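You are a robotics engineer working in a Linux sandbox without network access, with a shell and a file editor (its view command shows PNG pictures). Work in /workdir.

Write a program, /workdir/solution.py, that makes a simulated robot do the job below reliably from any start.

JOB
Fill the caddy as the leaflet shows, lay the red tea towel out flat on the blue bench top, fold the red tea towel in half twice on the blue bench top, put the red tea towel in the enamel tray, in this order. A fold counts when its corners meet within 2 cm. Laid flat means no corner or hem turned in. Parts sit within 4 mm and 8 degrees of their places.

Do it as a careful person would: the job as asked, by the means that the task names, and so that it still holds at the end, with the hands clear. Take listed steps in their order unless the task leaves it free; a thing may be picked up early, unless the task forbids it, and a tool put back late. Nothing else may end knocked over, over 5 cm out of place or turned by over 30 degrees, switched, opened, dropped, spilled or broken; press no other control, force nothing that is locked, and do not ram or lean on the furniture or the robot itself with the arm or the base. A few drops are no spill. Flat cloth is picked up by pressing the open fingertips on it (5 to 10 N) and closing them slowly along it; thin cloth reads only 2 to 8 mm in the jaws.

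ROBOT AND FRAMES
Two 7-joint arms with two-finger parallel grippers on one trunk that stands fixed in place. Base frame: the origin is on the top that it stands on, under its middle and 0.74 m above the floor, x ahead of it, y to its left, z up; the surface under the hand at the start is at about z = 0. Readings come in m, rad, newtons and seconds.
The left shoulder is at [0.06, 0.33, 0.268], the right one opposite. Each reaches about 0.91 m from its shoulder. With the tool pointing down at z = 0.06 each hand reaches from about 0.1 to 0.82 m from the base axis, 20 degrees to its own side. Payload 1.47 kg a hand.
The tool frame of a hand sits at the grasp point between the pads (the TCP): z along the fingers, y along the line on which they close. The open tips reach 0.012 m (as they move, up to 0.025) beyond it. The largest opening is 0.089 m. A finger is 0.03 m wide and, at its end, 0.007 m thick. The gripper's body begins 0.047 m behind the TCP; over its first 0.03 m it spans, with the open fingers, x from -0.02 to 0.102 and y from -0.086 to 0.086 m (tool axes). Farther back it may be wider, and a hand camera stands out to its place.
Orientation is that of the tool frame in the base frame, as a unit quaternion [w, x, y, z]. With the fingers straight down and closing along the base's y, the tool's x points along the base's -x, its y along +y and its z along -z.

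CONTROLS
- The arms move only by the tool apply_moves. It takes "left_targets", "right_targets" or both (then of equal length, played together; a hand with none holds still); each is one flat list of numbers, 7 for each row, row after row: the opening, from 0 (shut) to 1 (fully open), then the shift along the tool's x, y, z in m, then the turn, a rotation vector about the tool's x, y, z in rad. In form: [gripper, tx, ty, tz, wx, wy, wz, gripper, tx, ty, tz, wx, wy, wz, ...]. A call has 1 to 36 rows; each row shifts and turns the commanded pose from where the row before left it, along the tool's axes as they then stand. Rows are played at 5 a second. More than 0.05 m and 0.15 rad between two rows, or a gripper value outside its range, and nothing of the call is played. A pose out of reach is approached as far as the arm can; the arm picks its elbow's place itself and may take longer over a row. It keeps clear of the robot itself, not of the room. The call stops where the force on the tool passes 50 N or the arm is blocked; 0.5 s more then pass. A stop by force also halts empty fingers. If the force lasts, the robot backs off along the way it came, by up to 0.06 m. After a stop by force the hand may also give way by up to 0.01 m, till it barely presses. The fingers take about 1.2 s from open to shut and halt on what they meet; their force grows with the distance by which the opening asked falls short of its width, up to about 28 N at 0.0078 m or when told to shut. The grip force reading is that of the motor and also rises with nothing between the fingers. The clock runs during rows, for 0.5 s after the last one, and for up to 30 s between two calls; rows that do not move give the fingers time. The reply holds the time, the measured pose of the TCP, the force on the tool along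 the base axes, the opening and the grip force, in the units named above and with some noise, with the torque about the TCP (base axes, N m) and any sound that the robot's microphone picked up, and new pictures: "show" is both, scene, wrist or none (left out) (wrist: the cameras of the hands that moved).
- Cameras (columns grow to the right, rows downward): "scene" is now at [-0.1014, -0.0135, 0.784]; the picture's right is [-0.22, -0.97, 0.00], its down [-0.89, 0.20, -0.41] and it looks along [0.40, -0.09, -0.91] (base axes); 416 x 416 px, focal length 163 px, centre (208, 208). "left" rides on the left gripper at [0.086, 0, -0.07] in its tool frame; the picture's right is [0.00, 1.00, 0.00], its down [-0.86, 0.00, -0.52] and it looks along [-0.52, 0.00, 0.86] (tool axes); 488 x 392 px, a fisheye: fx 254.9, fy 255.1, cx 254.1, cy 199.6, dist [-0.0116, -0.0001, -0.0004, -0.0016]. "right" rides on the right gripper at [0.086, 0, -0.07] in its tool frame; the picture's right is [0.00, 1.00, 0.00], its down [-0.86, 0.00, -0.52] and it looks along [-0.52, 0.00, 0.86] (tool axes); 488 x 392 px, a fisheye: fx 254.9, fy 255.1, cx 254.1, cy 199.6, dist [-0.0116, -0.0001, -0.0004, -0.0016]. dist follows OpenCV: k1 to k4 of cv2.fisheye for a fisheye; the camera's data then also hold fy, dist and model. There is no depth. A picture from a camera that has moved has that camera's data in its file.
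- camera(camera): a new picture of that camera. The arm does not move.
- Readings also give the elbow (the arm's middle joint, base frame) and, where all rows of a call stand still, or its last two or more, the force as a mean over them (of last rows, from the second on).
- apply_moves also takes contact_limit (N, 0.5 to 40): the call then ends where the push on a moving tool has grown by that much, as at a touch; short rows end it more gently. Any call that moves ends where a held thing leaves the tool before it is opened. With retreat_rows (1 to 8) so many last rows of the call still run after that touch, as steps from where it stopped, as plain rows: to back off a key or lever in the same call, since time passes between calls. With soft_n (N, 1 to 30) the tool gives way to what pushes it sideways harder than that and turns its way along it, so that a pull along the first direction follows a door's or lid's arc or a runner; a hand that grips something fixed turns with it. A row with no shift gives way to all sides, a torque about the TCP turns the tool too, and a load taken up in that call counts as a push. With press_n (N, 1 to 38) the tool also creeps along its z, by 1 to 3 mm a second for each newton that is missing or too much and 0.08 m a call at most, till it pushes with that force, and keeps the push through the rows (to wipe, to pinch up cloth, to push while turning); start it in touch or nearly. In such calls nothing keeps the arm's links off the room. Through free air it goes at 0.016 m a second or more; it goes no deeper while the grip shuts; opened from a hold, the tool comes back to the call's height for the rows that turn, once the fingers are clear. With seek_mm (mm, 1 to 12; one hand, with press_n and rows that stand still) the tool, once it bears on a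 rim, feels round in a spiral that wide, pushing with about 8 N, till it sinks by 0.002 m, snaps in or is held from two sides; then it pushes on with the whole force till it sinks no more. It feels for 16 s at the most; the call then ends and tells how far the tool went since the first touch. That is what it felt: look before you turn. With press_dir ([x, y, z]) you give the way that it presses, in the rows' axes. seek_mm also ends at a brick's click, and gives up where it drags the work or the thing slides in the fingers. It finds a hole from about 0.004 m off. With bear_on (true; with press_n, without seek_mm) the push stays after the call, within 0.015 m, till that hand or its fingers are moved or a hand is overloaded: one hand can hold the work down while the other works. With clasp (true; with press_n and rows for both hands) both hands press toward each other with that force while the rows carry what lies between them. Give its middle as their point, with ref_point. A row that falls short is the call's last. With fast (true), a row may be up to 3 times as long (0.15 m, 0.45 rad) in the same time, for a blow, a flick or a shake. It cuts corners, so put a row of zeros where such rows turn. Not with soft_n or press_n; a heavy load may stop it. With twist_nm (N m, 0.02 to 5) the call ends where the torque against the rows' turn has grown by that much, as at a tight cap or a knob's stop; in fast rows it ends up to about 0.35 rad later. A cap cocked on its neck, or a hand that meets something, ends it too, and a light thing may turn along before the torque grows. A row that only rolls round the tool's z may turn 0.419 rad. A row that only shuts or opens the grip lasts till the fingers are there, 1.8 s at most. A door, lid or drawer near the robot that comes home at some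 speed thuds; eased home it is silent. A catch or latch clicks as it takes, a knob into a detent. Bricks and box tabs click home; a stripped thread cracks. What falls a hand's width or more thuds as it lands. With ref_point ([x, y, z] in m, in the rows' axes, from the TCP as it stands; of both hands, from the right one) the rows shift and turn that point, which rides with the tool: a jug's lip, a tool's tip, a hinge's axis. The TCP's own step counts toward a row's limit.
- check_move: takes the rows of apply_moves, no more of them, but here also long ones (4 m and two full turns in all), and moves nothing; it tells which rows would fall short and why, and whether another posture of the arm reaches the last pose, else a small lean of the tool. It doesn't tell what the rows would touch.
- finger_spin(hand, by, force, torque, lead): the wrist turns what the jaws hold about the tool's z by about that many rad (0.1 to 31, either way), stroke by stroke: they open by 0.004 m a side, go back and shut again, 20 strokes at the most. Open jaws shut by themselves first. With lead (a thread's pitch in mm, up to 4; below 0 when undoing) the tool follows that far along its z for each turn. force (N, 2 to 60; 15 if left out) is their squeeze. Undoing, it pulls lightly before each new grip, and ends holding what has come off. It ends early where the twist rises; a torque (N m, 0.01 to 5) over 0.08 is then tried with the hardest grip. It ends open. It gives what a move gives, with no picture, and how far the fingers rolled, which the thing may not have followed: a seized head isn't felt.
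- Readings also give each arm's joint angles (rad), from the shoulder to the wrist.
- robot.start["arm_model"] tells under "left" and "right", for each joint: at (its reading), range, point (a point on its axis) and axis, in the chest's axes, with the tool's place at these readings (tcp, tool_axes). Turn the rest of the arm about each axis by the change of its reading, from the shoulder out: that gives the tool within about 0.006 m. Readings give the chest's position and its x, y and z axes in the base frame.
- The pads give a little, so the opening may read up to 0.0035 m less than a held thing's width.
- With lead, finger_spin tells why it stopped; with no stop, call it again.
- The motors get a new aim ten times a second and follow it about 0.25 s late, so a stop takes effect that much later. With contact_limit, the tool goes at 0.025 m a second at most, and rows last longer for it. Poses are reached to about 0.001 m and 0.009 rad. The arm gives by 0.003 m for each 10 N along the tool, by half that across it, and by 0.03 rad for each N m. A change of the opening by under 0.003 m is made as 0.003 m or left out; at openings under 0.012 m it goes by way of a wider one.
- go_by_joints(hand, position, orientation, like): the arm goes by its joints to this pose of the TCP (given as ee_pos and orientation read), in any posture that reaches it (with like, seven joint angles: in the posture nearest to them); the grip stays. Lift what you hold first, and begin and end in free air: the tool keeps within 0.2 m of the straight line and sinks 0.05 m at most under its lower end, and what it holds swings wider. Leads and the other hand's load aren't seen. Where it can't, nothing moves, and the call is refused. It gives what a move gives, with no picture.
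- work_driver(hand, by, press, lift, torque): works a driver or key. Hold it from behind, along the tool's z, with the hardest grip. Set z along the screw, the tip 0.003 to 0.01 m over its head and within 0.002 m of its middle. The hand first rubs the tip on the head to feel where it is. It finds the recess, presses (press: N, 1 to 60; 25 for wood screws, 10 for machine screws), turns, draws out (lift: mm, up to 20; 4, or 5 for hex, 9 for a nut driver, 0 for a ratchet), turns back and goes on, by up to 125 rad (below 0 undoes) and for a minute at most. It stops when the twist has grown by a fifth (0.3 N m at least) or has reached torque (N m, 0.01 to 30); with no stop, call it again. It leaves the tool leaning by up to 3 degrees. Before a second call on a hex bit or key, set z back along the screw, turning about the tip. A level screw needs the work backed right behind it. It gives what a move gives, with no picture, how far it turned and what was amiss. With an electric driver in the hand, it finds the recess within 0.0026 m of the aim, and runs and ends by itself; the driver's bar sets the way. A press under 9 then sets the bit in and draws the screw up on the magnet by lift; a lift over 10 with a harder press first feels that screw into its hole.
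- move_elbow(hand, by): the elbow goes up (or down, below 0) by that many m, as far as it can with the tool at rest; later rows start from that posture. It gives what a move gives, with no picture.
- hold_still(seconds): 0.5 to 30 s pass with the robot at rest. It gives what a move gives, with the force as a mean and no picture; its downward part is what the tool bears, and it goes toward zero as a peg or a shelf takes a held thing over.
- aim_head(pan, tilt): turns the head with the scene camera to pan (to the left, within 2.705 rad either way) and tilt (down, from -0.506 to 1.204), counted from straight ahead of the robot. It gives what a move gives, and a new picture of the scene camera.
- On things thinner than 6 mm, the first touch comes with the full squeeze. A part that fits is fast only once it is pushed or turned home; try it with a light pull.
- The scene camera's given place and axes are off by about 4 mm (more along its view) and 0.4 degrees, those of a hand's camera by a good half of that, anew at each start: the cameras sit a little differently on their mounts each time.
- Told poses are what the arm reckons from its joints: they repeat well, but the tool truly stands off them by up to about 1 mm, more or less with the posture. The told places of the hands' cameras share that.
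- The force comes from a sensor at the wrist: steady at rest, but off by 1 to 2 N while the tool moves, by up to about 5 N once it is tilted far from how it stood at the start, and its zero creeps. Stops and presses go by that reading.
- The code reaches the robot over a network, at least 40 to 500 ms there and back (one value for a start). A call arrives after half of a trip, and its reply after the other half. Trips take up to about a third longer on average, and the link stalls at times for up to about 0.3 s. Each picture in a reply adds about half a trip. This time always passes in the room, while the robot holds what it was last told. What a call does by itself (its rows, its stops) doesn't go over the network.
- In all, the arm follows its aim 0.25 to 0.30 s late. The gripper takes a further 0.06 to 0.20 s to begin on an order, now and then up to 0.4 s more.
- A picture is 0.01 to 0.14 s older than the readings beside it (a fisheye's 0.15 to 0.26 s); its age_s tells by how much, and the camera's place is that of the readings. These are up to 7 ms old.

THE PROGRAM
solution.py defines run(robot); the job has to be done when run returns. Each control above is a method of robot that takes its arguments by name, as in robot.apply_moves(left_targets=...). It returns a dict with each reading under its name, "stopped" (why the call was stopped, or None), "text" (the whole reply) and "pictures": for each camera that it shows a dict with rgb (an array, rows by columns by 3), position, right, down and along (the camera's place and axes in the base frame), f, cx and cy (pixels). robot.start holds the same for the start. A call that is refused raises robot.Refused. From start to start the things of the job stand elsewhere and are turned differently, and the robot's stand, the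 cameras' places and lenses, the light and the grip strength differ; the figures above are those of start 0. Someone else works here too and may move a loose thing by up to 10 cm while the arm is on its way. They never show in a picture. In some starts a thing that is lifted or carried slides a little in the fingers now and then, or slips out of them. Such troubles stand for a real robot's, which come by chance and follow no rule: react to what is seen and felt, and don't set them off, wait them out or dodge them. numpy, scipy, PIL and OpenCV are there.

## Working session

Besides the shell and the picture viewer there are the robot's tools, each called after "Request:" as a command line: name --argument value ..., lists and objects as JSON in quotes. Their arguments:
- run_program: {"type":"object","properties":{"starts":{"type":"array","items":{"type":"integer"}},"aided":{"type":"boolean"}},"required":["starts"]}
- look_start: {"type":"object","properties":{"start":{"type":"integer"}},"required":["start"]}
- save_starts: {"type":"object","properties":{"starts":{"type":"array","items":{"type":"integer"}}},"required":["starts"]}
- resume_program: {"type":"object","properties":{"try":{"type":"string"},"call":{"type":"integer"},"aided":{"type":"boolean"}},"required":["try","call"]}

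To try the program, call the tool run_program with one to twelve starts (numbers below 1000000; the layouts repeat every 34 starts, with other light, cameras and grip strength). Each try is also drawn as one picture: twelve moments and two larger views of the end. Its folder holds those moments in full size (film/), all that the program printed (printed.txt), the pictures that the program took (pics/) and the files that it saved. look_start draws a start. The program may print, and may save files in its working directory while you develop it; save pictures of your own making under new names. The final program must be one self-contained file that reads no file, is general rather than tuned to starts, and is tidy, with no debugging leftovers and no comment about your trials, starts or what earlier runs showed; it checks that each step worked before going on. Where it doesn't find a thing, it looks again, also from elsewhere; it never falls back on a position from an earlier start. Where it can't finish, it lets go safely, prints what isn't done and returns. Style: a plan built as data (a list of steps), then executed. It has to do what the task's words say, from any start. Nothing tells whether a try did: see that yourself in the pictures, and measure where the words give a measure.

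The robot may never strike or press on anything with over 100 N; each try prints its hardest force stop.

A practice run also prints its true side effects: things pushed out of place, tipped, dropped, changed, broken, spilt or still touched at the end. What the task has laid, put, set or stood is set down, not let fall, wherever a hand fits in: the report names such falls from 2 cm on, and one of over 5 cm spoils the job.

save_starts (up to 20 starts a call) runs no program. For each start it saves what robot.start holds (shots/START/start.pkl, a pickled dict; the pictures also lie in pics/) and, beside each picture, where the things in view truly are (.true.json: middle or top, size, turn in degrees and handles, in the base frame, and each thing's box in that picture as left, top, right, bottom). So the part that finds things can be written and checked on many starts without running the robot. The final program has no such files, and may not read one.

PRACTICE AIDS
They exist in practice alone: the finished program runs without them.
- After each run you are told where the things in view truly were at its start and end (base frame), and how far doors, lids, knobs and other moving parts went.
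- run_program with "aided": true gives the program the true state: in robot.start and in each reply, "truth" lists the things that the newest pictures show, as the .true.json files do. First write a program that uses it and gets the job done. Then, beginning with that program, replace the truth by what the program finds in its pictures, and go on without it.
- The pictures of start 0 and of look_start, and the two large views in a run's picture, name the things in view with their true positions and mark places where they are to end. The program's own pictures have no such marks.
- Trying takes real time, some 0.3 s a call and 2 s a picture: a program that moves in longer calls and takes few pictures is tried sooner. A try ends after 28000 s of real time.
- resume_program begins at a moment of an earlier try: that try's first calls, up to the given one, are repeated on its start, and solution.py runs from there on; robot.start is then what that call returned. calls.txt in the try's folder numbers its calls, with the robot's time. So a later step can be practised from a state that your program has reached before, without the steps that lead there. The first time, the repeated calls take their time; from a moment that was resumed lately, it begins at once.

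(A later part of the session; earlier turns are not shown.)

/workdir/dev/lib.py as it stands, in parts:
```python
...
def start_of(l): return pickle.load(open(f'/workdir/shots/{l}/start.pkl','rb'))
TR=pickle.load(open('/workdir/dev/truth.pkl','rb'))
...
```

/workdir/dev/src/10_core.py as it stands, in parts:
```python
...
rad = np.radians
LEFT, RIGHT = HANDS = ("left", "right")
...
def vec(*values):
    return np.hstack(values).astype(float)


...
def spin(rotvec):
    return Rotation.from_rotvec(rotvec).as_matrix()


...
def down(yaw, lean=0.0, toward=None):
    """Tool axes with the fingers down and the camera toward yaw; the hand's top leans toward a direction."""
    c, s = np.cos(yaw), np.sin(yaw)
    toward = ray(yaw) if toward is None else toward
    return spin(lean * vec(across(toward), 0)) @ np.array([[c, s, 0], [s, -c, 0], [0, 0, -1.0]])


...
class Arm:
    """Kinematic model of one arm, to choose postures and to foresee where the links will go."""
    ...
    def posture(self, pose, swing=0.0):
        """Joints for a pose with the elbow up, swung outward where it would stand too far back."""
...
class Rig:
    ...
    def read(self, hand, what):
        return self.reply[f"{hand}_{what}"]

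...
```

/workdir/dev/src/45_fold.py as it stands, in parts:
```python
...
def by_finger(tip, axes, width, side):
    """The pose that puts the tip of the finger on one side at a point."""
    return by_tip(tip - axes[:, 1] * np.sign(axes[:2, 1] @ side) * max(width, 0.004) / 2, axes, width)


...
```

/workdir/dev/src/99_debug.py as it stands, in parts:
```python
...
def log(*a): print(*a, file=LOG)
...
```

```bash
cd /workdir; cat dev/sum.py dev/crop.py dev/lib.py dev/surv.py
```

```text
# one line per start of a batch
import sys,re,glob,ast,numpy as np
for d in sorted(glob.glob('/workdir/runs/%s_start*'%sys.argv[1]),key=lambda s:int(s.split('start')[1])):
    L=open(d+'/log.txt').read()
    def last(tag):
        m=re.findall(r'TOWEL %s  (\[\[.*?\]\]) open ([\d.]+) top ([\d.]+)'%tag,L)
        return (np.array(ast.literal_eval(m[-1][0])),m[-1][1],m[-1][2]) if m else None
    gap=lambda c:max(np.linalg.norm(a-b) for a in c for b in c)
    o=[d.split('start')[1]]
    f=last('lay the towel out flat')
    if f: o.append('flat %s/%s n%d'%(f[1],f[2],L.count('SQUARE')))
    o.append('past '+''.join(re.findall(r'PAST (.*)',L)).replace('.',''))
    f=last('fold the towel in half')
    if f: o.append('f1 %s %s'%(f[0][0]-f[0][1],f[0][3]-f[0][2]))
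    o.append('out '+','.join(re.findall(r'OUT (\S+)',L)).replace('0.0',''))
    f=last('fold the towel in half again')
    if f: o.append('f2 %d'%gap(f[0]))
    f=last('put the towel in the tray')
    if f: o.append('end %d top %s rim %s g %s'%(gap(f[0]),f[2],re.findall(r'RIM (\S+)',L)[-1:],re.findall(r'GRIP \[(\S+)\]',L)[-1]))
    o+=[x[:70] for x in re.findall(r'^(?:TROUBLE|RETRY|CRASH|FAILED).*',L,re.M)]
    print(re.sub(r'\[ +','[',re.sub(' +',' ',' | '.join(o))))
# crop.py run:i,j+... cols x0,y0,x1,y1 scale : raw pictures by shot number
exec(open('/workdir/dev/lib.py').read())
x0,y0,x1,y1=eval(sys.argv[3]); k=float(sys.argv[4]); ims=[]
for spec in sys.argv[1].split('+'):
    run,idx=spec.split(':'); S=shots('runs/'+run)
    for i in eval(idx+','): ims.append(cv2.resize(cv2.imread(S[i]['file'])[y0:y1,x0:x1,::-1],None,fx=k,fy=k,interpolation=cv2.INTER_CUBIC))
sheet(ims,int(sys.argv[2]))
import glob,pickle,os,sys
_src=''.join(open(f).read() for f in sorted(glob.glob('/workdir/dev/src/[1-8]*.py')))
exec(compile(_src,'solution_src','exec'))
np.set_printoptions(precision=4, suppress=True, linewidth=200)
def start_of(l): return pickle.load(open(f'/workdir/shots/{l}/start.pkl','rb'))
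TR=pickle.load(open('/workdir/dev/truth.pkl','rb'))
import json
def shots(run):
    """list of dicts with view() maker"""
    S=pickle.load(open(f'{run}/shots.pkl','rb'))
    fs=[f for f in sorted(glob.glob(f'{run}/pics/*.png')) if not os.path.basename(f).startswith('000_')]
    for s,f in zip(S,fs[-len(S):]): s['file']=f
    return S
def view_of(s,mount=np.zeros(6)):
    j=json.load(open(s['file'].replace('.png','.json'))); j['rgb']=cv2.imread(s['file'])[:,:,::-1].copy()
    h=s['cam']; st=s['state']; w,x,y,z=st[h+'_orientation']
    return View(j,mount,Pose(np.array(st[h+'_ee_pos']),Rotation.from_quat([x,y,z,w]).as_matrix(),st[h+'_gripper_width']))
def sheet(ims,cols,out='/tmp/o.png'):
    ims=[np.clip(i if i.ndim==3 else np.dstack([i]*3),0,255).astype(np.uint8) for i in ims]
    H=max(i.shape[0] for i in ims);W=max(i.shape[1] for i in ims)
    ims=[cv2.copyMakeBorder(i,0,H-i.shape[0],0,W-i.shape[1],0) for i in ims]
    while len(ims)%cols: ims.append(ims[0]*0)
    cv2.imwrite(out,np.vstack([np.hstack(ims[i:i+cols]) for i in range(0,len(ims),cols)])[:,:,::-1])
def log(*a): pass
def error(*a): pass
TAG=['']
def note(*a): pass
# first surveys of all runs, one per start number
exec(open('/workdir/dev/lib.py').read())
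def surveys(only=None):
    seen={}
    for d in sorted(glob.glob('/workdir/runs/*_start*')):
        st=int(d.split('start')[1])
        if (only and st not in only) or not os.path.exists(d+'/shots.pkl'): continue
        S=pickle.load(open(d+'/shots.pkl','rb'))
        if len(S)>=3 and S[0]['n']<8 and all(length(np.array(s['state']['right_ee_pos'])-p)<0.01 for s,(p,_) in zip(S,LOOKOUTS[0])) and len(glob.glob(d+'/pics/*.png'))>=len(S): seen[st]=d
    return dict(sorted(seen.items()))
```

```bash
cd /workdir; for s in 35 45; do grep -nE "pic |STEP fold the towel in half c|STEP turn the folded|PAST" runs/079_start$s/log.txt | sed -n '/STEP fold the towel in half c/,/STEP turn the folded/p' | awk '{printf "%s ",$0} END{print ""}' | cut -c1-900; done; grep -E "ASIDE|PAST|STEP|TOWEL|GRIP|BELOW|BERTH|SEEN" runs/079_start35/log.txt | sed -n '/STEP fold the towel in half c/,/STEP turn the folded/p' | cut -c1-200 | head -16
```

```text
270:STEP fold the towel in half call 166 286:  #174 pic 31 left 289:  #175 pic 32 right 297:  #177 pic 33 left 300:  #178 pic 34 right 303:PAST [-7. 10.] 312:  #181 pic 35 left 315:  #182 pic 36 right 322:  #184 pic 37 left 325:  #185 pic 38 right 328:PAST [-7.  4.] 336:  #188 pic 39 left 339:  #189 pic 40 right 346:  #191 pic 41 left 349:  #192 pic 42 right 352:PAST [-8.  4.] 368:  #202 pic 43 right 370:  #204 pic 44 right 373:STEP turn the folded towel to the bench's edge call 204 
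253:STEP fold the towel in half call 160 268:  #168 pic 33 left 271:  #169 pic 34 right 277:  #171 pic 35 left 280:  #172 pic 36 right 283:PAST [-11.   8.] 290:  #175 pic 37 left 293:  #176 pic 38 right 299:  #178 pic 39 left 302:  #179 pic 40 right 305:PAST [-12.   4.] 312:  #182 pic 41 left 315:  #183 pic 42 right 321:  #185 pic 43 left 324:  #186 pic 44 right 327:PAST [25.  2.] 342:  #196 pic 45 right 344:  #198 pic 46 right 347:STEP turn the folded towel to the bench's edge call 198 
STEP fold the towel in half call 166
GRIP [0.0072, 0.0051]
ASIDE -0.003 [ 0.5307 -0.0411  0.048 ]
GRIP [0.0032, 0.0025]
BELOW [ 0.258 -0.024] [ 0.265 -0.025]
TOWEL fold the towel in half  [[349, -31, 101], [261, -21, 1], [260, -477, 1], [351, -472, 86]] open 0.5 top 0.101 gaps 01 133 32 124 | 03 441 12 456 02 465 13 467
BELOW [ 0.258 -0.475] [ 0.26  -0.476]
TOWEL fold the towel in half  [[349, -31, 101], [261, -21, 1], [260, -477, 1], [352, -472, 86]] open 0.5 top 0.101 gaps 01 133 32 125 | 03 441 12 456 02 465 13 467
ASIDE -0.006 [ 0.3009 -0.0422  0.0536]
ASIDE -0.003 [ 0.2962 -0.0423  0.0376]
GRIP [0.0032, 0.0025]
BELOW [ 0.265 -0.025] [ 0.258 -0.031]
TOWEL fold the towel in half  [[299, -35, 29], [255, -22, 1], [263, -478, 1], [296, -476, 13]] open 0.5 top 0.029 gaps 01 53 32 35 | 03 441 12 456 02 445 13 456
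BELOW [ 0.26  -0.476] [ 0.262 -0.467]
TOWEL fold the towel in half  [[299, -35, 29], [255, -22, 1], [263, -478, 1], [296, -476, 13]] open 0.5 top 0.029 gaps 01 53 32 35 | 03 441 12 456 02 445 13 456
PAST [-7. 10.]
```

```bash
cd /workdir; python3 dev/crop.py 079_start35:33,34,41,42,43,44 2 0,0,488,392 1.3
```

```text
(no output)
```

View /tmp/o.png

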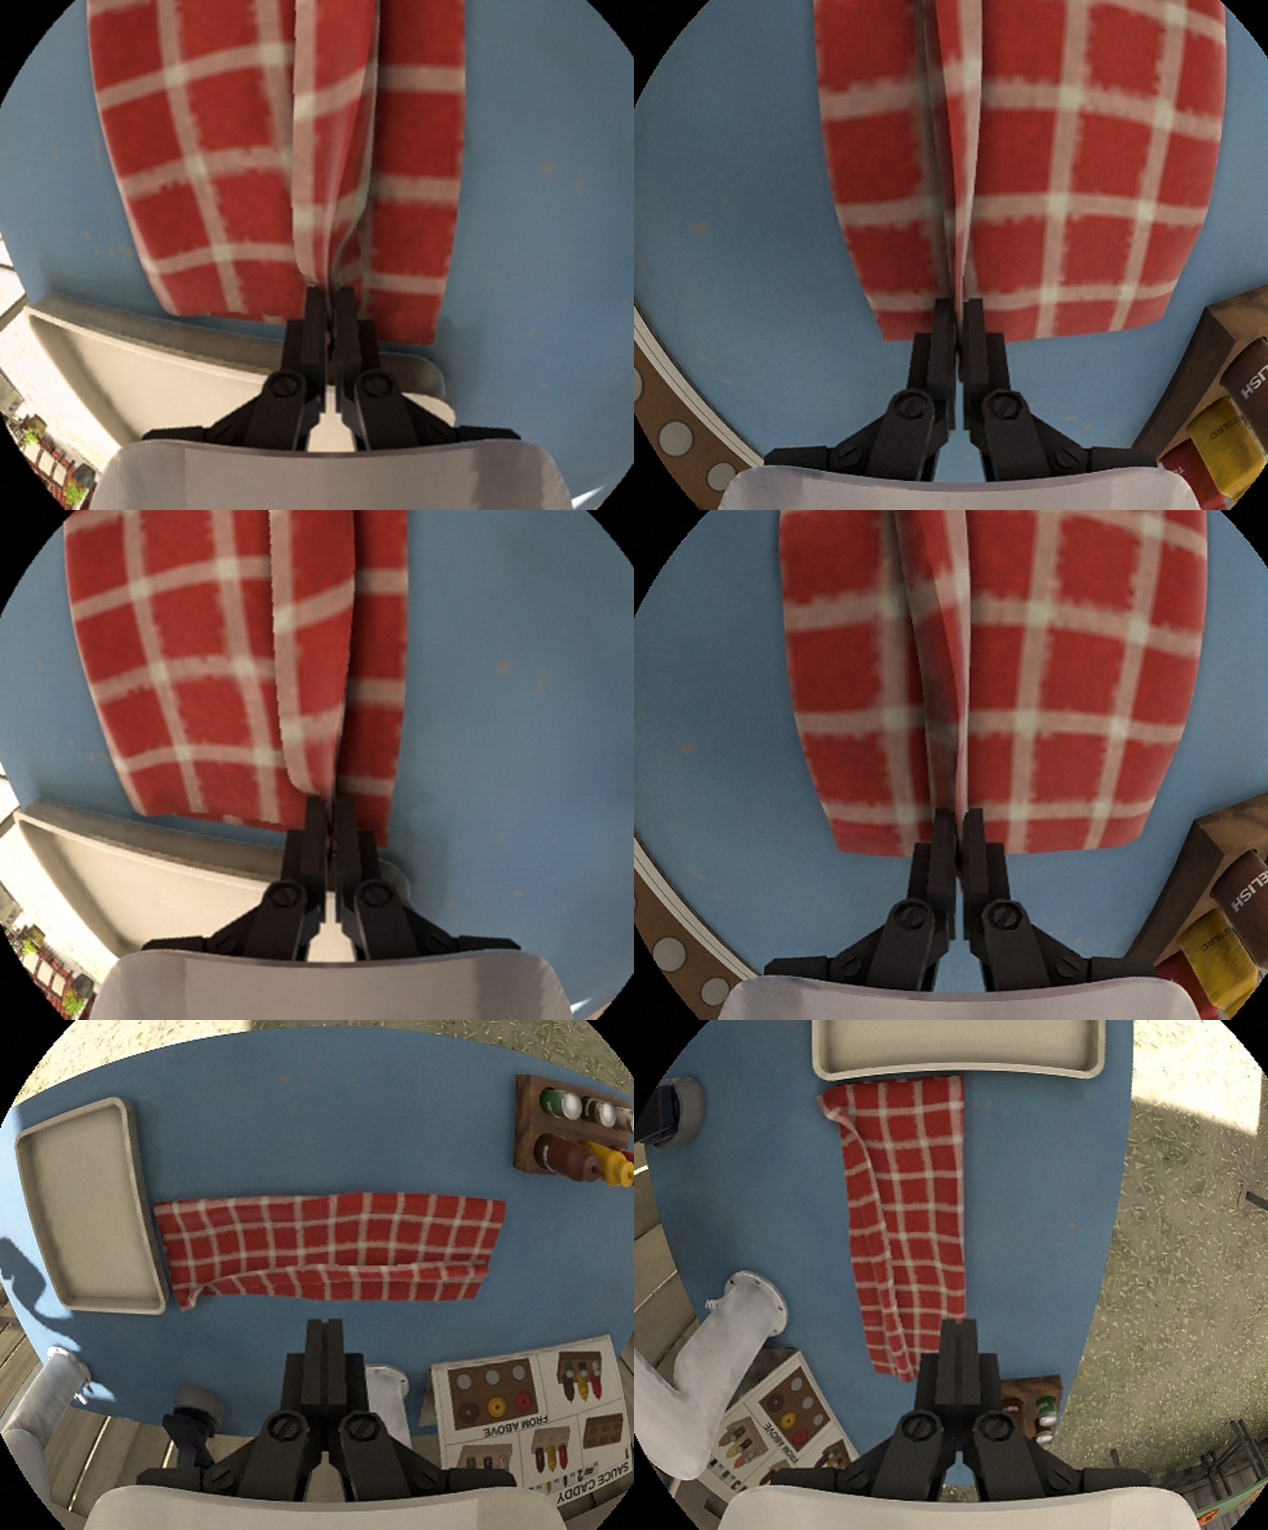

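```bash
cd /workdir; ls -la dev/*.py | awk '{print $5,$8,$9}' | column -c 200; for f in dev/exp_fold1*.py; do echo "## $f"; grep -E "^def |\"\"\"" $f | cut -c1-200; done; grep -h GRIP runs/079_start49/log.txt | head -3;  grep -hE "GRIP|STEP" runs/079_start35/log.txt | tail -12
```

```text
## dev/exp_fold1.py
def exp_fold(self, up=((0, 0.022), (0.07, 0.042), (0.24, 0.072), (0.43, 0.1), (0.52, 0.1), (0.73, 0.056)), land=((0.95, 0.012), (1, 0.012)), reach=0.033, off=0.031, lean=-10, width=0.06, follow=0.25, 
def exp1(robot, **kw):
## dev/exp_fold1b.py
def exp2(robot, land=((0.9, 0.052), (0.98, 0.028), (1, 0.012)), off=0.034, lean=-10, way=None, pat=((0.032, 0.05), (0.032, 0.016), (0.01, 0.005))):
def exp3(robot):
def exp4(robot, land=((0.9, 0.052), (0.98, 0.028), (1, 0.012)), off=0.034, lean=-30, width=0.05, follow=0.0, pat=((0.032, 0.05), (0.032, 0.016), (0.01, 0.005))):
GRIP [0.0032, 0.0025]
STEP turn the folded towel to the bench's edge call 204
STEP fold the towel in half again call 217
GRIP [0.0036]
GRIP [0.0036]
GRIP [0.0036]
GRIP [0.0036]
STEP turn the towel's hems to the bench's edge call 230
STEP put the towel in the tray call 240
GRIP [0.0051]
GRIP [0.0047]
GRIP [0.0047]bash: column: command not found
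```

```bash
cd /workdir; cat dev/mock.py | head -70; python3 - <<'E'
exec(open('/workdir/dev/lib.py').read())
for l in range(34):
    t=TR[l]
    tr=t['enamel tray']; k=t['sauce caddy']
    print(l, np.round(tr['centre'][:2],3), round((tr['yaw']+45)%90-45), np.round(k['centre'][:2],3), round(k['yaw']), end=' | ' if l%2==0 else '\n')
E
```

```text
exec(open('/workdir/dev/lib.py').read())
import sys,traceback
class Refused(Exception): pass
class Mock:
    Refused=Refused
    def __init__(s,l):
        s.start=start_of(l); s.st=dict(s.start); s.arms={h:Arm(s.start,h) for h in HANDS}; s.low={}; s.balls=None; s.tag=''; s.margin={}
        for h in HANDS: s.set(h,np.array(s.st[h+'_joint angles']))
    def set(s,h,j):
        t,p,_=s.arms[h].links(j); x,y,z,w=Rotation.from_matrix(t.axes).as_quat()
        s.st.update({h+'_joint angles':j,h+'_ee_pos':t.point,h+'_orientation':[w,x,y,z]})
        lim=s.arms[h].limits; m=np.minimum(j-lim[:,0],lim[:,1]-j)
        if m.min()<0.0: s.margin[s.tag]=(h,int(m.argmin()),float(round(m.min(),2)))
        if s.balls is not None:
            c=clearance(t._replace(width=s.st[h+'_gripper_width']),s.balls)
            if c<s.low.get(s.tag,(1,))[0]: s.low[s.tag]=(float(round(c,3)),h[0],t.point.round(2).tolist())
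    def apply_moves(s,**kw):
        for h in HANDS:
            if h+'_targets' not in kw: continue
            rows=np.reshape(kw[h+'_targets'],(-1,7)); j=s.st[h+'_joint angles']; t=s.arms[h].links(j)[0]; p,R=t.point,t.axes
            assert np.linalg.norm(rows[:,1:4],axis=1).max()<=0.05 and np.linalg.norm(rows[:,4:],axis=1).max()<=0.15,rows
            for r in rows:
                p=p+R@r[1:4]; R=R@spin(r[4:]); j=s.arms[h].solve(j,Pose(p,R)); s.st[h+'_gripper_width']=max(r[0]*OPEN,0.002); s.st[h+'_finger_force']=20; s.set(h,j)
        return dict(s.st,stopped=None,text='')
    def go_by_joints(s,hand,position,orientation,like):
        s.set(hand,np.array(like)); return dict(s.st,stopped=None,text='')
def fake(box,cut=()):
    c=Cloth.__new__(Cloth); c.box=box; c.corners=box.corners(); c.whole=True; o=box.sides(100).reshape(-1,2)
    for k,n,d in cut:
        n=turned(n,box.angle); e=d-(box.corners()[k]-o)@n; o=o-np.maximum(e,0)[:,None]*n
    c.outline=c.raised_outline=o; return c
Rig.look=lambda s,h:None
def peek(tag,d=None): return d
def error_tray(b): pass
for l in map(int,sys.argv[1:]) if sys.argv[1:] else range(34):
    t=TR[l]; m=Mock(l); rig=Rig(m); f=Filling(rig); k=t['sauce caddy']; lf=t['leaflet']
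    f.caddy=vec(k['centre'][:2],rad(k['yaw']%180-90)); f.placed=list(LEAFLET); a=rad(lf['yaw']-90); f.sheet=vec(lf['centre'][:2]+0.0965*ray(a),a)
    tray=Box(vec(t['enamel tray']['centre'][:2]),0.,TRAY_SIZE); m.balls=np.vstack([f.obstacles(),at_height(at_height(tray.sides(),0.028),0.002).reshape(-1,4)])
    find_tray=lambda v:tray; find_bench_edge=lambda v,y:t['blue bench top']['top'][0]+0.358
    w=Folding(rig,f); c=np.array(t['red tea towel']['own_corners'])[:,:2]; b0=Box((c[1]+c[3])/2,heading(c[1]-c[3])-np.arctan2(.31,.45)-rad(90),TOWEL_SIZE)
    A=(0,vec(.363,.932),.112);B=(2,vec(-.58,-.815),.131); seq=[]
    def see(centre,height=0.38,yaw=0.):
        w.look(centre,height,yaw); n=len(seq); seq.append(0); g=Box(centre,0.,TOWEL_SIZE); m.tag='%s%d'%(step[:6],n)
        if step=='lay_flat': w.cloth=[lambda:fake(b0,[A,B]),lambda:fake(g,[A,B]),lambda:fake(g._replace(angle=.05)),lambda:fake(g._replace(centre=centre+(.009,.009))),lambda:fake(g._replace(angle=-.05)),lambda:fake(g)][n]()
        elif step=='fold_lengthwise': w.cloth=fake(Box(centre-(.075,0),0.,STRIP_SIZE))
        elif step=='turn_strip': w.cloth=fake(Box(centre,0.,STRIP_SIZE[::-1]))
        else: w.cloth=fake(Box(centre,0.,vec(.235,.165)))
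        if n==1: w.goal=centre
        return w.cloth
    w.see=see; globals().update(corner_below=lambda v,e,o:e, overlap=lambda *a:0.02, log=lambda *a: print("   ",*a) if str(a[0]).startswith("ASIDE") and "-v" in os.environ.get("V","") else None)
    try:
        for step in ('lay_flat','fold_lengthwise','turn_strip','fold_across','turn_stack','put_in_tray'): getattr(w,step)()
        res='ok'
    except Failed as e: res='FAIL %s at %s %s'%(e,m.tag,'>'.join([x.name for x in traceback.extract_tb(e.__traceback__)][1:-1]))
    if res!='ok' or m.margin or any(v[0]<-0.002 for v in m.low.values()): print(l,res,getattr(w,'goal',''),{k:v for k,v in m.low.items() if v[0]<-0.002},m.margin)
0 [0.395 0.045] 0 [ 0.497 -0.673] 100 | 1 [0.395 0.095] 0 [ 0.516 -0.576] 94
2 [0.395 0.045] 0 [ 0.481 -0.634] 99 | 3 [0.395 0.045] 0 [ 0.506 -0.653] 86
4 [0.395 0.045] 0 [ 0.49  -0.675] 83 | 5 [0.395 0.095] 0 [ 0.489 -0.702] 72
6 [0.395 0.145] 0 [ 0.489 -0.563] 93 | 7 [0.345 0.045] 0 [ 0.444 -0.643] 94
8 [0.395 0.095] 0 [ 0.496 -0.597] 80 | 9 [0.395 0.045] 0 [ 0.518 -0.706] 90
10 [0.395 0.045] 0 [ 0.507 -0.657] 86 | 11 [0.395 0.095] 0 [ 0.512 -0.637] 93
12 [0.395 0.045] 0 [ 0.519 -0.647] 87 | 13 [0.395 0.045] 0 [ 0.472 -0.648] 73
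14 [0.395 0.045] 0 [ 0.488 -0.777] 93 | 15 [0.395 0.045] 0 [ 0.5   -0.667] 92
16 [0.395 0.145] 0 [ 0.514 -0.582] 88 | 17 [0.395 0.045] 0 [ 0.491 -0.7  ] 91
18 [0.395 0.045] 0 [ 0.491 -0.749] -89 | 19 [0.395 0.045] 0 [ 0.495 -0.703] -94
20 [0.395 0.045] 0 [ 0.511 -0.697] 85 | 21 [0.395 0.045] 0 [ 0.466 -0.78 ] -93
22 [0.395 0.045] 0 [ 0.486 -0.68 ] 96 | 23 [0.345 0.095] 0 [ 0.453 -0.595] 93
24 [0.395 0.045] 0 [ 0.506 -0.699] 100 | 25 [0.395 0.045] 0 [ 0.474 -0.631] 93
26 [0.395 0.045] 0 [ 0.511 -0.732] 105 | 27 [0.395 0.045] 0 [ 0.499 -0.637] 89
28 [0.395 0.045] 0 [ 0.49  -0.638] 95 | 29 [0.395 0.045] 0 [ 0.47  -0.767] 97
30 [0.395 0.045] 0 [ 0.513 -0.635] 94 | 31 [0.395 0.145] 0 [ 0.505 -0.561] -89
32 [0.395 0.045] 0 [ 0.501 -0.638] 90 | 33 [0.345 0.095] 0 [ 0.447 -0.584] -82
```

```bash
cd /workdir; python3 - <<'E'
exec(open('/workdir/dev/lib.py').read())
arm=Arm(start_of(0),LEFT)
print(arm.points, arm.tool.point, arm.limits.T)
for y in (-0.10,-0.05):
  for al in (15,20,25,30,33):
    out=[]
    for be in (0,10,15,20,25,30,35,40):
        axes=spin(rad(al)*vec(0,1,0))@spin(-rad(be)*vec(1,0,0))@down(rad(-90))
        ok=[]
        best=None
        for x in np.arange(0.56,0.72,0.005):
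            p=by_finger(vec(x,y,-0.025),axes,0.085,vec(1,0))
            j=arm.posture(p)
            if j is not None: best=x
        out.append(None if best is None else round(best,3))
    print(y,al,out)
E
```

```text
[[ 0.06    0.33    0.268 ]
 [ 0.06    0.33    0.268 ]
 [ 0.1149  0.29    0.5531]
 [ 0.1521  0.255   0.541 ]
 [ 0.4066  0.0169  0.4978]
 [ 0.4066  0.0169  0.4978]
 [ 0.4617 -0.0354  0.4008]] [ 0.4616 -0.0354  0.251 ] [[-3.0543 -2.0246 -3.0543 -0.0524 -3.0543 -1.6581 -3.0543]
 [ 3.0543  2.0595  3.0543  3.1591  3.0543  3.1067  3.0543]]
-0.1 15 [np.float64(0.61), np.float64(0.64), np.float64(0.655), np.float64(0.665), np.float64(0.68), np.float64(0.685), np.float64(0.695), np.float64(0.705)]
-0.1 20 [np.float64(0.585), np.float64(0.615), np.float64(0.63), np.float64(0.645), np.float64(0.655), np.float64(0.665), np.float64(0.675), np.float64(0.685)]
-0.1 25 [np.float64(0.56), np.float64(0.59), np.float64(0.605), np.float64(0.62), np.float64(0.63), np.float64(0.645), np.float64(0.655), np.float64(0.665)]
-0.1 30 [None, np.float64(0.565), np.float64(0.58), np.float64(0.595), np.float64(0.605), np.float64(0.62), np.float64(0.63), np.float64(0.645)]
-0.1 33 [None, None, np.float64(0.565), np.float64(0.58), np.float64(0.595), np.float64(0.605), np.float64(0.62), np.float64(0.63)]
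-0.05 15 [np.float64(0.645), np.float64(0.67), np.float64(0.68), np.float64(0.69), np.float64(0.7), np.float64(0.71), np.float64(0.715), np.float64(0.715)]
-0.05 20 [np.float64(0.62), np.float64(0.645), np.float64(0.655), np.float64(0.665), np.float64(0.675), np.float64(0.685), np.float64(0.695), np.float64(0.7)]
-0.05 25 [np.float64(0.595), np.float64(0.62), np.float64(0.63), np.float64(0.645), np.float64(0.655), np.float64(0.665), np.float64(0.67), np.float64(0.68)]
-0.05 30 [np.float64(0.565), np.float64(0.595), np.float64(0.605), np.float64(0.62), np.float64(0.63), np.float64(0.64), np.float64(0.65), np.float64(0.66)]
-0.05 33 [None, np.float64(0.58), np.float64(0.59), np.float64(0.605), np.float64(0.615), np.float64(0.625), np.float64(0.635), np.float64(0.645)]
```

```bash
cd /workdir; cat dev/f5.py; python3 dev/f5.py 078; python3 dev/f5.py 079; python3 dev/sum.py 078 | cut -c1-170;  python3 dev/sum.py 079 | cut -c1-170
```

```text
# fold 2: upper pair less lower pair
import sys,re,glob,ast,numpy as np
for d in sorted(glob.glob('/workdir/runs/%s_start*'%sys.argv[1]),key=lambda s:int(s.split('start')[1])):
    L=open(d+'/log.txt').read()
    T=lambda tag:[np.array(ast.literal_eval(m)) for m in re.findall(r'TOWEL %s  (\[\[.*?\]\])'%tag,L)]
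    c=T('fold the towel in half again')
    if not c: continue
    pre=T("turn the folded towel to the bench's edge")[-1]; e=T('put the towel in the tray')[-1]
    seen=np.array(ast.literal_eval(re.findall(r"SEEN .* (\[\[.*\]\])",L[:L.rfind('STEP fold the towel in half again')])[-1]))
    B=1000*np.array(re.findall(r'BELOW \[.*?\] \[(.*?)\]',L)[-1].split(),float)
    f=lambda v:' '.join('%3d'%round(x) for x in v)
    print(d[-3:],'far: layers',f((pre[3]-pre[2])[:2]),'seen-mean',f(seen[3]-pre[2:,:2].mean(0)),'| near: layers',f((c[0][0]-c[0][1])[:2]),'seen-mean',f(B-c[0][:2,:2].mean(0)),'| lowmove',f((c[-1]-c[0])[:2,:2].mean(0)),'| f2',f(c[-1][2:].mean(0)-c[-1][:2].mean(0)),'| end',f(e[2:].mean(0)-e[:2].mean(0)))
rt2 far: layers  -6  -3 seen-mean  -1  -4 | near: layers  -5  -3 seen-mean  -2  -4 | lowmove   0   0 | f2   2   2   7 | end  -2   0   7
rt4 far: layers  -3   2 seen-mean  -4   1 | near: layers  -1   2 seen-mean  -4  -6 | lowmove -10  -9 | f2  -2   4   3 | end   3  -2   3
t12 far: layers   2   8 seen-mean   6   2 | near: layers  -1   1 seen-mean  -2  -2 | lowmove  -2  -2 | f2  -4  -4   2 | end   2   6   2
t16 far: layers  -4   7 seen-mean   3   0 | near: layers  -2  15 seen-mean   3  -2 | lowmove  -1  -1 | f2   0  -6   0 | end  -5   8   0
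t26 far: layers  -3   4 seen-mean  -2   0 | near: layers  -1   4 seen-mean   2   2 | lowmove  -8  -5 | f2   2   6   6 | end  -4  -4   6
t27 far: layers  -1  -2 seen-mean  -8   4 | near: layers  -2  -4 seen-mean  -1  -2 | lowmove   0   0 | f2  -7  -5   2 | end   3   6   2
t32 far: layers  -2   0 seen-mean  -1  -1 | near: layers  -4   4 seen-mean  -5  -5 | lowmove -12 -10 | f2  -2   7   2 | end   2  -4   4
t35 far: layers  -7  -3 seen-mean   0   2 | near: layers  -2   3 seen-mean  -1  -2 | lowmove   0   0 | f2  -6  -6   5 | end   4   8   4
t37 far: layers   0   3 seen-mean  -1   2 | near: layers  -1   3 seen-mean  -2  -2 | lowmove  -8  -8 | f2   2   4   4 | end  -2  -2   4
t39 far: layers  -2   8 seen-mean   4   1 | near: layers   2  -4 seen-mean   1  -7 | lowmove  -7  -1 | f2   4  -9   1 | end  -6  11   2
t42 far: layers  -4  -2 seen-mean  -1   0 | near: layers  -4   3 seen-mean   3   2 | lowmove   0   0 | f2  -2   0   5 | end  -1   0   7
t43 far: layers  -2   5 seen-mean   6  -2 | near: layers  -6   6 seen-mean   2   3 | lowmove  -1  -1 | f2  -4   4   2 | end   2  -4   2
t34 far: layers  -2   9 seen-mean   0  -4 | near: layers   1   3 seen-mean  -2  -6 | lowmove -10 -10 | f2   2   8   2 | end  -4  -6   2
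t35 far: layers  -4  67 seen-mean   4 -36 | near: layers  15 -13 seen-mean  -8 -26 | lowmove -13  -9 | f2   4  30   0 | end  -7 -28   1
t44 far: layers  -1   2 seen-mean  -2   3 | near: layers   1   0 seen-mean  -4  -6 | lowmove  -3  -2 | f2  -4  -8   4 | end   2   9   4
t45 far: layers   1  72 seen-mean  -2 -33 | near: layers  12   5 seen-mean   1 -16 | lowmove  -6  -5 | f2  -4  33   0 | end   0 -28   0
t47 far: layers  -3   5 seen-mean   4  -2 | near: layers  -6  12 seen-mean  -5   1 | lowmove   0  -1 | f2 -12   4   3 | end   9  -2   3
t48 far: layers  -2   3 seen-mean   4  -2 | near: layers  -3   5 seen-mean  -4  -4 | lowmove   0  -2 | f2 -10  -5   0 | end   6   6   2
t51 far: layers  -4   1 seen-mean   1  -2 | near: layers  -3   8 seen-mean  -2  -2 | lowmove   0  -2 | f2 -10   2   4 | end  10   2   4
t52 far: layers  -4   6 seen-mean   1   0 | near: layers  -5  13 seen-mean   6  -6 | lowmove  -2   0 | f2   0  -5   2 | end  -2   8   2
t53 far: layers  -4   6 seen-mean   5   0 | near: layers   0   0 seen-mean  -1  -5 | lowmove  -2  -1 | f2   8  -6   2 | end  -8   8   2
t57 far: layers  -2   5 seen-mean   3   0 | near: layers  -4   6 seen-mean  -2   3 | lowmove  -3  -1 | f2  -4   0   2 | end  -3   2   3
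2 | flat 1.0/0.007 n2 | past [7 3] | f1 [-3 6 6] [-3 5 7] | out -00,-00 | f2 11 | end 8 top 0.026 rim ['-0.0163'] g 0.004
4 | flat 0.99/0.003 n1 | past [12 1][10 0][11 -1] | f1 [2 2 9] [3 4 8] | out -03,00 | f2 8 | end 7 top 0.038 rim ['-0.0141'] g 0.0059
12 | flat 1.0/0.024 n2 | past [9 1][4 -0] | f1 [2 1 11] [7 -2 11] | out -00,03 | f2 9 | end 10 top 0.037 rim ['-0.0142'] g 0.0065
16 | flat 1.0/0.008 n1 | past [9 3][8 1][13 -0] | f1 [17 2 2] [6 4 14] | out -02,-01 | f2 15 | end 17 top 0.034 rim ['-0.0140'] g 0.0041
26 | flat 1.0/0.016 n2 | past [1 10][-4 0] | f1 [4 0 2] [4 4 6] | out -02,00 | f2 11 | end 9 top 0.036 rim ['-0.0142'] g 0.0053
27 | flat 1.0/0.004 n2 | past [17 9][4 -9][7 2] | f1 [-5 1 3] [-2 0 4] | out 02,06 | f2 12 | end 12 top 0.025 rim ['-0.0170'] g 0.004
32 | flat 1.0/0.004 n3 | past [1 7] | f1 [5 3 11] [0 3 5] | out 03,04 | f2 11 | end 8 top 0.034 rim ['-0.0162'] g 0.0038 | TROUBLE there is no room for the hand at the pe
35 | flat 1.0/0.004 n1 | past [8 -6][7 -7][10 -1] | f1 [3 1 6] [-4 7 1] | out 00,-00 | f2 10 | end 10 top 0.033 rim ['-0.0159'] g 0.004 | RETRY the towel is not in the ja
37 | flat 1.0/0.008 n3 | past [1 3] | f1 [2 0 9] [1 1 4] | out 01,-01 | f2 7 | end 7 top 0.041 rim ['-0.0190'] g 0.006
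39 | flat 1.0/0.011 n1 | past [5 -5] | f1 [-4 -1 7] [8 2 13] | out -02,-01 | f2 15 | end 19 top 0.04 rim ['-0.0129'] g 0.0039
42 | flat 1.0/0.005 n2 | past [22 8][10 1][11 2] | f1 [5 6 1] [-1 5 9] | out 05,01 | f2 8 | end 9 top 0.026 rim ['-0.0165'] g 0.0039
43 | flat 1.0/0.02 n1 | past [10 1][-1 -1] | f1 [7 6 2] [5 1 8] | out 02,01 | f2 11 | end 9 top 0.029 rim ['-0.0170'] g 0.0039 | TROUBLE stopped in row 5 (right hand): th
34 | flat 1.0/0.004 n1 | past [24 8][14 1][-5 -6] | f1 [2 -1 11] [8 2 8] | out -03,-02 | f2 13 | end 12 top 0.036 rim ['-0.0159'] g 0.0041 | TROUBLE stopped in row 6 (rig
35 | flat 1.0/0.005 n2 | past [-7 10][-7 4][-8 4] | f1 [-20 -12 16] [69 3 6] | out -03,01 | f2 93 | end 94 top 0.033 rim ['-0.0206'] g 0.0047
44 | flat 1.0/0.009 n3 | past [4 -9][3 -5] | f1 [0 -1 10] [1 1 3] | out -03,-00 | f2 12 | end 13 top 0.031 rim ['-0.0114'] g 0.0055
45 | flat 1.0/0.004 n1 | past [-11 8][-12 4][25 2] | f1 [3 -11 23] [69 -3 8] | out 03,04 | f2 96 | end 94 top 0.03 rim ['-0.0196'] g 0.0048
47 | flat 1.0/0.005 n2 | past [15 2][7 -2][-0 -0] | f1 [14 9 7] [3 3 12] | out 02,-01 | f2 18 | end 16 top 0.036 rim ['-0.0129'] g 0.0041
48 | flat 1.0/0.009 n2 | past [10 -3][4 -1] | f1 [5 3 10] [3 3 13] | out -03,-01 | f2 13 | end 11 top 0.032 rim ['-0.0088'] g 0.004
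49 | flat 0.97/0.02 n32 | past | out | RETRY the towel does not lie flat | RETRY the towel does not lie flat | FAILED Traceback (most recent call last):
51 | flat 1.0/0.006 n1 | past [3 -9][0 -2] | f1 [9 3 9] [1 5 12] | out -02,01 | f2 14 | end 14 top 0.04 rim ['-0.0093'] g 0.0057
52 | flat 1.0/0.006 n1 | past [16 4][7 -3][1 -5] | f1 [16 5 5] [5 4 12] | out -03,01 | f2 13 | end 14 top 0.04 rim ['-0.0131'] g 0.0063
53 | flat 1.0/0.006 n2 | past [23 11][6 -6][4 -4] | f1 [-1 -1 8] [5 4 12] | out -01,-01 | f2 11 | end 14 top 0.031 rim ['-0.0111'] g 0.004
57 | flat 1.0/0.008 n2 | past [11 2][4 -1] | f1 [6 4 6] [4 2 13] | out 01,06 | f2 7 | end 9 top 0.032 rim ['-0.0150'] g 0.004
69 | past | out | TROUBLE the jaws missed the relish bottle | TROUBLE there is no room for the hand at the relish bottle | TROUBLE there is no room for the hand at the re
```

```bash
cd /workdir; sed -n '262,292p' runs/079_start35/log.txt | cut -c1-200; python3 - <<'E'
import re,glob,ast,numpy as np
np.set_printoptions(linewidth=200)
for d in sorted(glob.glob('runs/07[89]_start*')):
    L=open(d+'/log.txt').read()
    if 'PAST' not in L: continue
    i=L.find('STEP fold the towel in half call'); j=L.find('PAST'); 
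    k=L.rfind('GRIP',0,j); 
    seg=L[i:j]
    if 'RETRY' in seg: i=i+seg.rfind('STEP fold the towel in half call'); seg=L[i:j]
    pre=np.array(ast.literal_eval(re.findall(r'TOWEL .*?  (\[\[.*?\]\])',L[:i])[-1]))
    g=seg.find('GRIP'); 
    P={h:np.array(re.findall(r'apply %s \[(.*?)\] F \[(.*?)\]'%h,seg[:g])[-1][0].split(','),float)*1000 for h in 'lr'}
    F={h:np.array(re.findall(r'apply %s \[(.*?)\] F \[(.*?)\]'%h,seg[:g])[-1][1].split(','),float) for h in 'lr'}
    grips=re.findall(r'GRIP \[(.*?)\]',seg)
    T=[np.array(ast.literal_eval(m)) for m in re.findall(r'TOWEL .*?  (\[\[.*?\]\])',seg)]
    print(d[5:].replace('_start',':'),'L in',(pre[0,:2]-P['l'][:2]).round(),'z',pre[0,2],'tz %.1f'%P['l'][2],'R in',(pre[3,:2]-P['r'][:2]).round(),'z',pre[3,2],'tz %.1f'%P['r'][2],grips[0].replace('0.00',''),'>',grips[1].replace('0.00',''),'cz',T[-1][0,2],T[-1][3,2],re.findall(r'PAST (.*)',L)[0])
E
```

```text
  #162 apply r [0.4116, -0.2491, 0.2001] F [-0.4, 0.4, -0.3] w 0.0 23.2 t 282.3 elb [ 0.01 -0.32  0.56]
  #163 go_by r [0.4237, -0.2488, 0.3102] F [-0.3, 0.4, -0.3] w 0.0 22.2 t 285.7 elb [ 0.01 -0.34  0.56]
  #164 pic 29 right
  #165 go_by r [0.4003, -0.1361, 0.3095] F [-0.4, 0.3, -0.1] w 0.0 22.5 t 288.4 elb [ 0.03 -0.35  0.56]
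  #166 pic 30 right
TOWEL lay the towel out flat  [[570, -19, 1], [256, -22, 1], [257, -478, 1], [571, -472, 1]] open 1.0 top 0.005 gaps 01 314 32 314 | 03 453 12 456 02 555 13 549
  SEEN True [ 0.4113 -0.2533] -1.0 [0.319  0.4653] [[566, -25], [258, -24], [258, -475], [567, -469]]
FLAPS [0.0095 0.011  0.0167 0.0098] [0.001  0.002  0.0022 0.0051] dent 0.0162
STEP fold the towel in half call 166
  #167 go_by r [0.5558, -0.4543, 0.1196] F [-0.4, 0.5, -0.6] w 0.0 22.6 t 290.8 elb [ 0.19 -0.36  0.53]
  #168 go_by l [0.5542, -0.0415, 0.1197] F [0.4, -0.1, -0.3] w 0.0 23.1 t 293.0 elb [0.23 0.2  0.48]
  #169 apply l [0.5561, -0.0378, 0.0744] F [0.3, 0.0, 0.3] w 0.0464 0.0 t 294.0 elb [0.24 0.2  0.46]
  #169 apply r [0.557, -0.4537, 0.0744] F [0.1, 0.2, 0.0] w 0.0471 0.0 t 294.0 elb [ 0.21 -0.37  0.52]
  #170 apply l [0.5545, -0.0404, 0.0371] F [0.2, 0.3, -0.2] w 0.0464 0.1 t 296.3 elb [0.25 0.19 0.45]
  #170 apply r [0.5563, -0.4534, 0.0368] F [-0.2, 0.5, 0.0] w 0.0471 0.1 t 296.3 elb [ 0.23 -0.37  0.51]
  #171 apply l [0.555, -0.0402, 0.0346] F [0.2, 0.0, 0.0] w 0.0464 0.0 t 297.1 elb [0.25 0.19 0.45]
  #171 apply r [0.5566, -0.4536, 0.0351] F [-0.3, 0.1, 0.1] w 0.0471 0.1 t 297.1 elb [ 0.23 -0.37  0.51]
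  #172 apply l [0.536, -0.0412, 0.027] F [1.5, 0.3, 8.1] w 0.0072 6.6 t 300.9 elb [0.24 0.19 0.46]
  #172 apply r [0.5372, -0.4528, 0.0262] F [1.6, 1.3, 7.1] w 0.0051 5.0 t 300.9 elb [ 0.22 -0.37  0.52]
GRIP [0.0072, 0.0051]
ASIDE -0.003 [ 0.5307 -0.0411  0.048 ]
  #173 apply l [0.3469, -0.0414, 0.1098] F [-0.3, -1.5, -0.3] w 0.0032 27.7 t 304.8 elb [0.12 0.26 0.55]
  #173 apply r [0.3486, -0.4573, 0.111] F [-0.3, 1.7, -0.1] w 0.0025 27.9 t 304.8 elb [-0.01 -0.31  0.56]
GRIP [0.0032, 0.0025]
  #174 pic 31 left
BELOW [ 0.258 -0.024] [ 0.265 -0.025]
TOWEL fold the towel in half  [[349, -31, 101], [261, -21, 1], [260, -477, 1], [351, -472, 86]] open 0.5 top 0.101 gaps 01 133 32 124 | 03 441 12 456 02 465 13 467
  #175 pic 32 right
BELOW [ 0.258 -0.475] [ 0.26  -0.476]
TOWEL fold the towel in half  [[349, -31, 101], [261, -21, 1], [260, -477, 1], [352, -472, 86]] open 0.5 top 0.101 gaps 01 133 32 125 | 03 441 12 456 02 465 13 467
ASIDE -0.006 [ 0.3009 -0.0422  0.0536]
078:12 L in [34. 18.] z 1 tz 26.0 R in [ 33. -20.] z 1 tz 26.1 23, 4 > 23, 32 cz 17 13 [9. 1.]
078:16 L in [30. 17.] z 6 tz 26.0 R in [ 34. -19.] z 1 tz 26.1 48, 44 > 24, 24 cz 34 13 [9. 3.]
078:2 L in [32. 27.] z 1 tz 26.9 R in [ 35. -16.] z 1 tz 26.1 64, 4 > 24, 32 cz 29 11 [7. 3.]
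078:26 L in [33. 25.] z 1 tz 26.2 R in [ 36. -16.] z 1 tz 26.2 88, 38 > 91, 24 cz 36 26 [ 1. 10.]
078:27 L in [38. 22.] z 1 tz 26.3 R in [ 34. -20.] z 1 tz 26.3 44, 0.0103 > 44, 99 cz 13 32 [17.  9.]
078:32 L in [31. 23.] z 1 tz 26.5 R in [ 35. -16.] z 1 tz 26.3 48, 45 > 26, 26 cz 15 27 [1. 7.]
078:35 L in [34. 19.] z 6 tz 26.4 R in [ 34. -12.] z 1 tz 26.4 8, 47 > 29, 25 cz 18 29 [ 8. -6.]
078:37 L in [33. 18.] z 1 tz 26.4 R in [ 37. -21.] z 1 tz 26.2 29, 36 > 29, 32 cz 17 24 [1. 3.]
078:39 L in [31. 17.] z 11 tz 26.3 R in [ 36. -16.] z 1 tz 26.9 69, 37 > 28, 28 cz 18 12 [ 5. -5.]
078:4 L in [34. 20.] z 1 tz 26.0 R in [ 33. -20.] z 1 tz 26.2 43, 43 > 31, 35 cz 16 10 [12.  1.]
078:42 L in [34. 20.] z 1 tz 26.1 R in [ 34. -19.] z 1 tz 25.9 45, 39 > 36, 27 cz 27 4 [22.  8.]
078:43 L in [31. 23.] z 1 tz 26.8 R in [ 32. -19.] z 1 tz 26.7 97, 39 > 97, 28 cz 37 14 [10.  1.]
079:34 L in [34. 22.] z 1 tz 26.0 R in [ 35. -18.] z 1 tz 26.2 41, 41 > 3, 33 cz 15 10 [24.  8.]
079:35 L in [34. 22.] z 1 tz 27.0 R in [ 34. -19.] z 1 tz 26.2 72, 51 > 32, 25 cz 29 13 [-7. 10.]
079:44 L in [33. 23.] z 1 tz 26.3 R in [ 35. -17.] z 1 tz 26.2 55, 99 > 24, 0.0103 cz 14 33 [ 4. -9.]
079:45 L in [34. 19.] z 1 tz 26.2 R in [ 34. -22.] z 1 tz 26.5 32, 29 > 24, 29 cz 28 13 [-11.   8.]
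079:47 L in [33. 23.] z 1 tz 26.4 R in [ 36. -17.] z 1 tz 26.2 73, 49 > 27, 24 cz 16 13 [15.  2.]
079:48 L in [31. 18.] z 1 tz 26.0 R in [ 32. -18.] z 1 tz 26.1 27, 45 > 25, 25 cz 16 13 [10. -3.]
079:51 L in [30. 20.] z 1 tz 26.4 R in [ 35. -15.] z 1 tz 25.5 61, 36 > 23, 27 cz 3 17 [ 3. -9.]
079:52 L in [33. 20.] z 1 tz 25.6 R in [ 34. -19.] z 1 tz 27.0 49, 49 > 24, 24 cz 13 13 [16.  4.]
079:53 L in [33. 22.] z 1 tz 26.0 R in [ 33. -18.] z 1 tz 26.2 24, 33 > 24, 29 cz 13 12 [23. 11.]
079:57 L in [32. 20.] z 1 tz 26.1 R in [ 34. -20.] z 1 tz 26.1 76, 33 > 73, 26 cz 29 13 [11.  2.]
```

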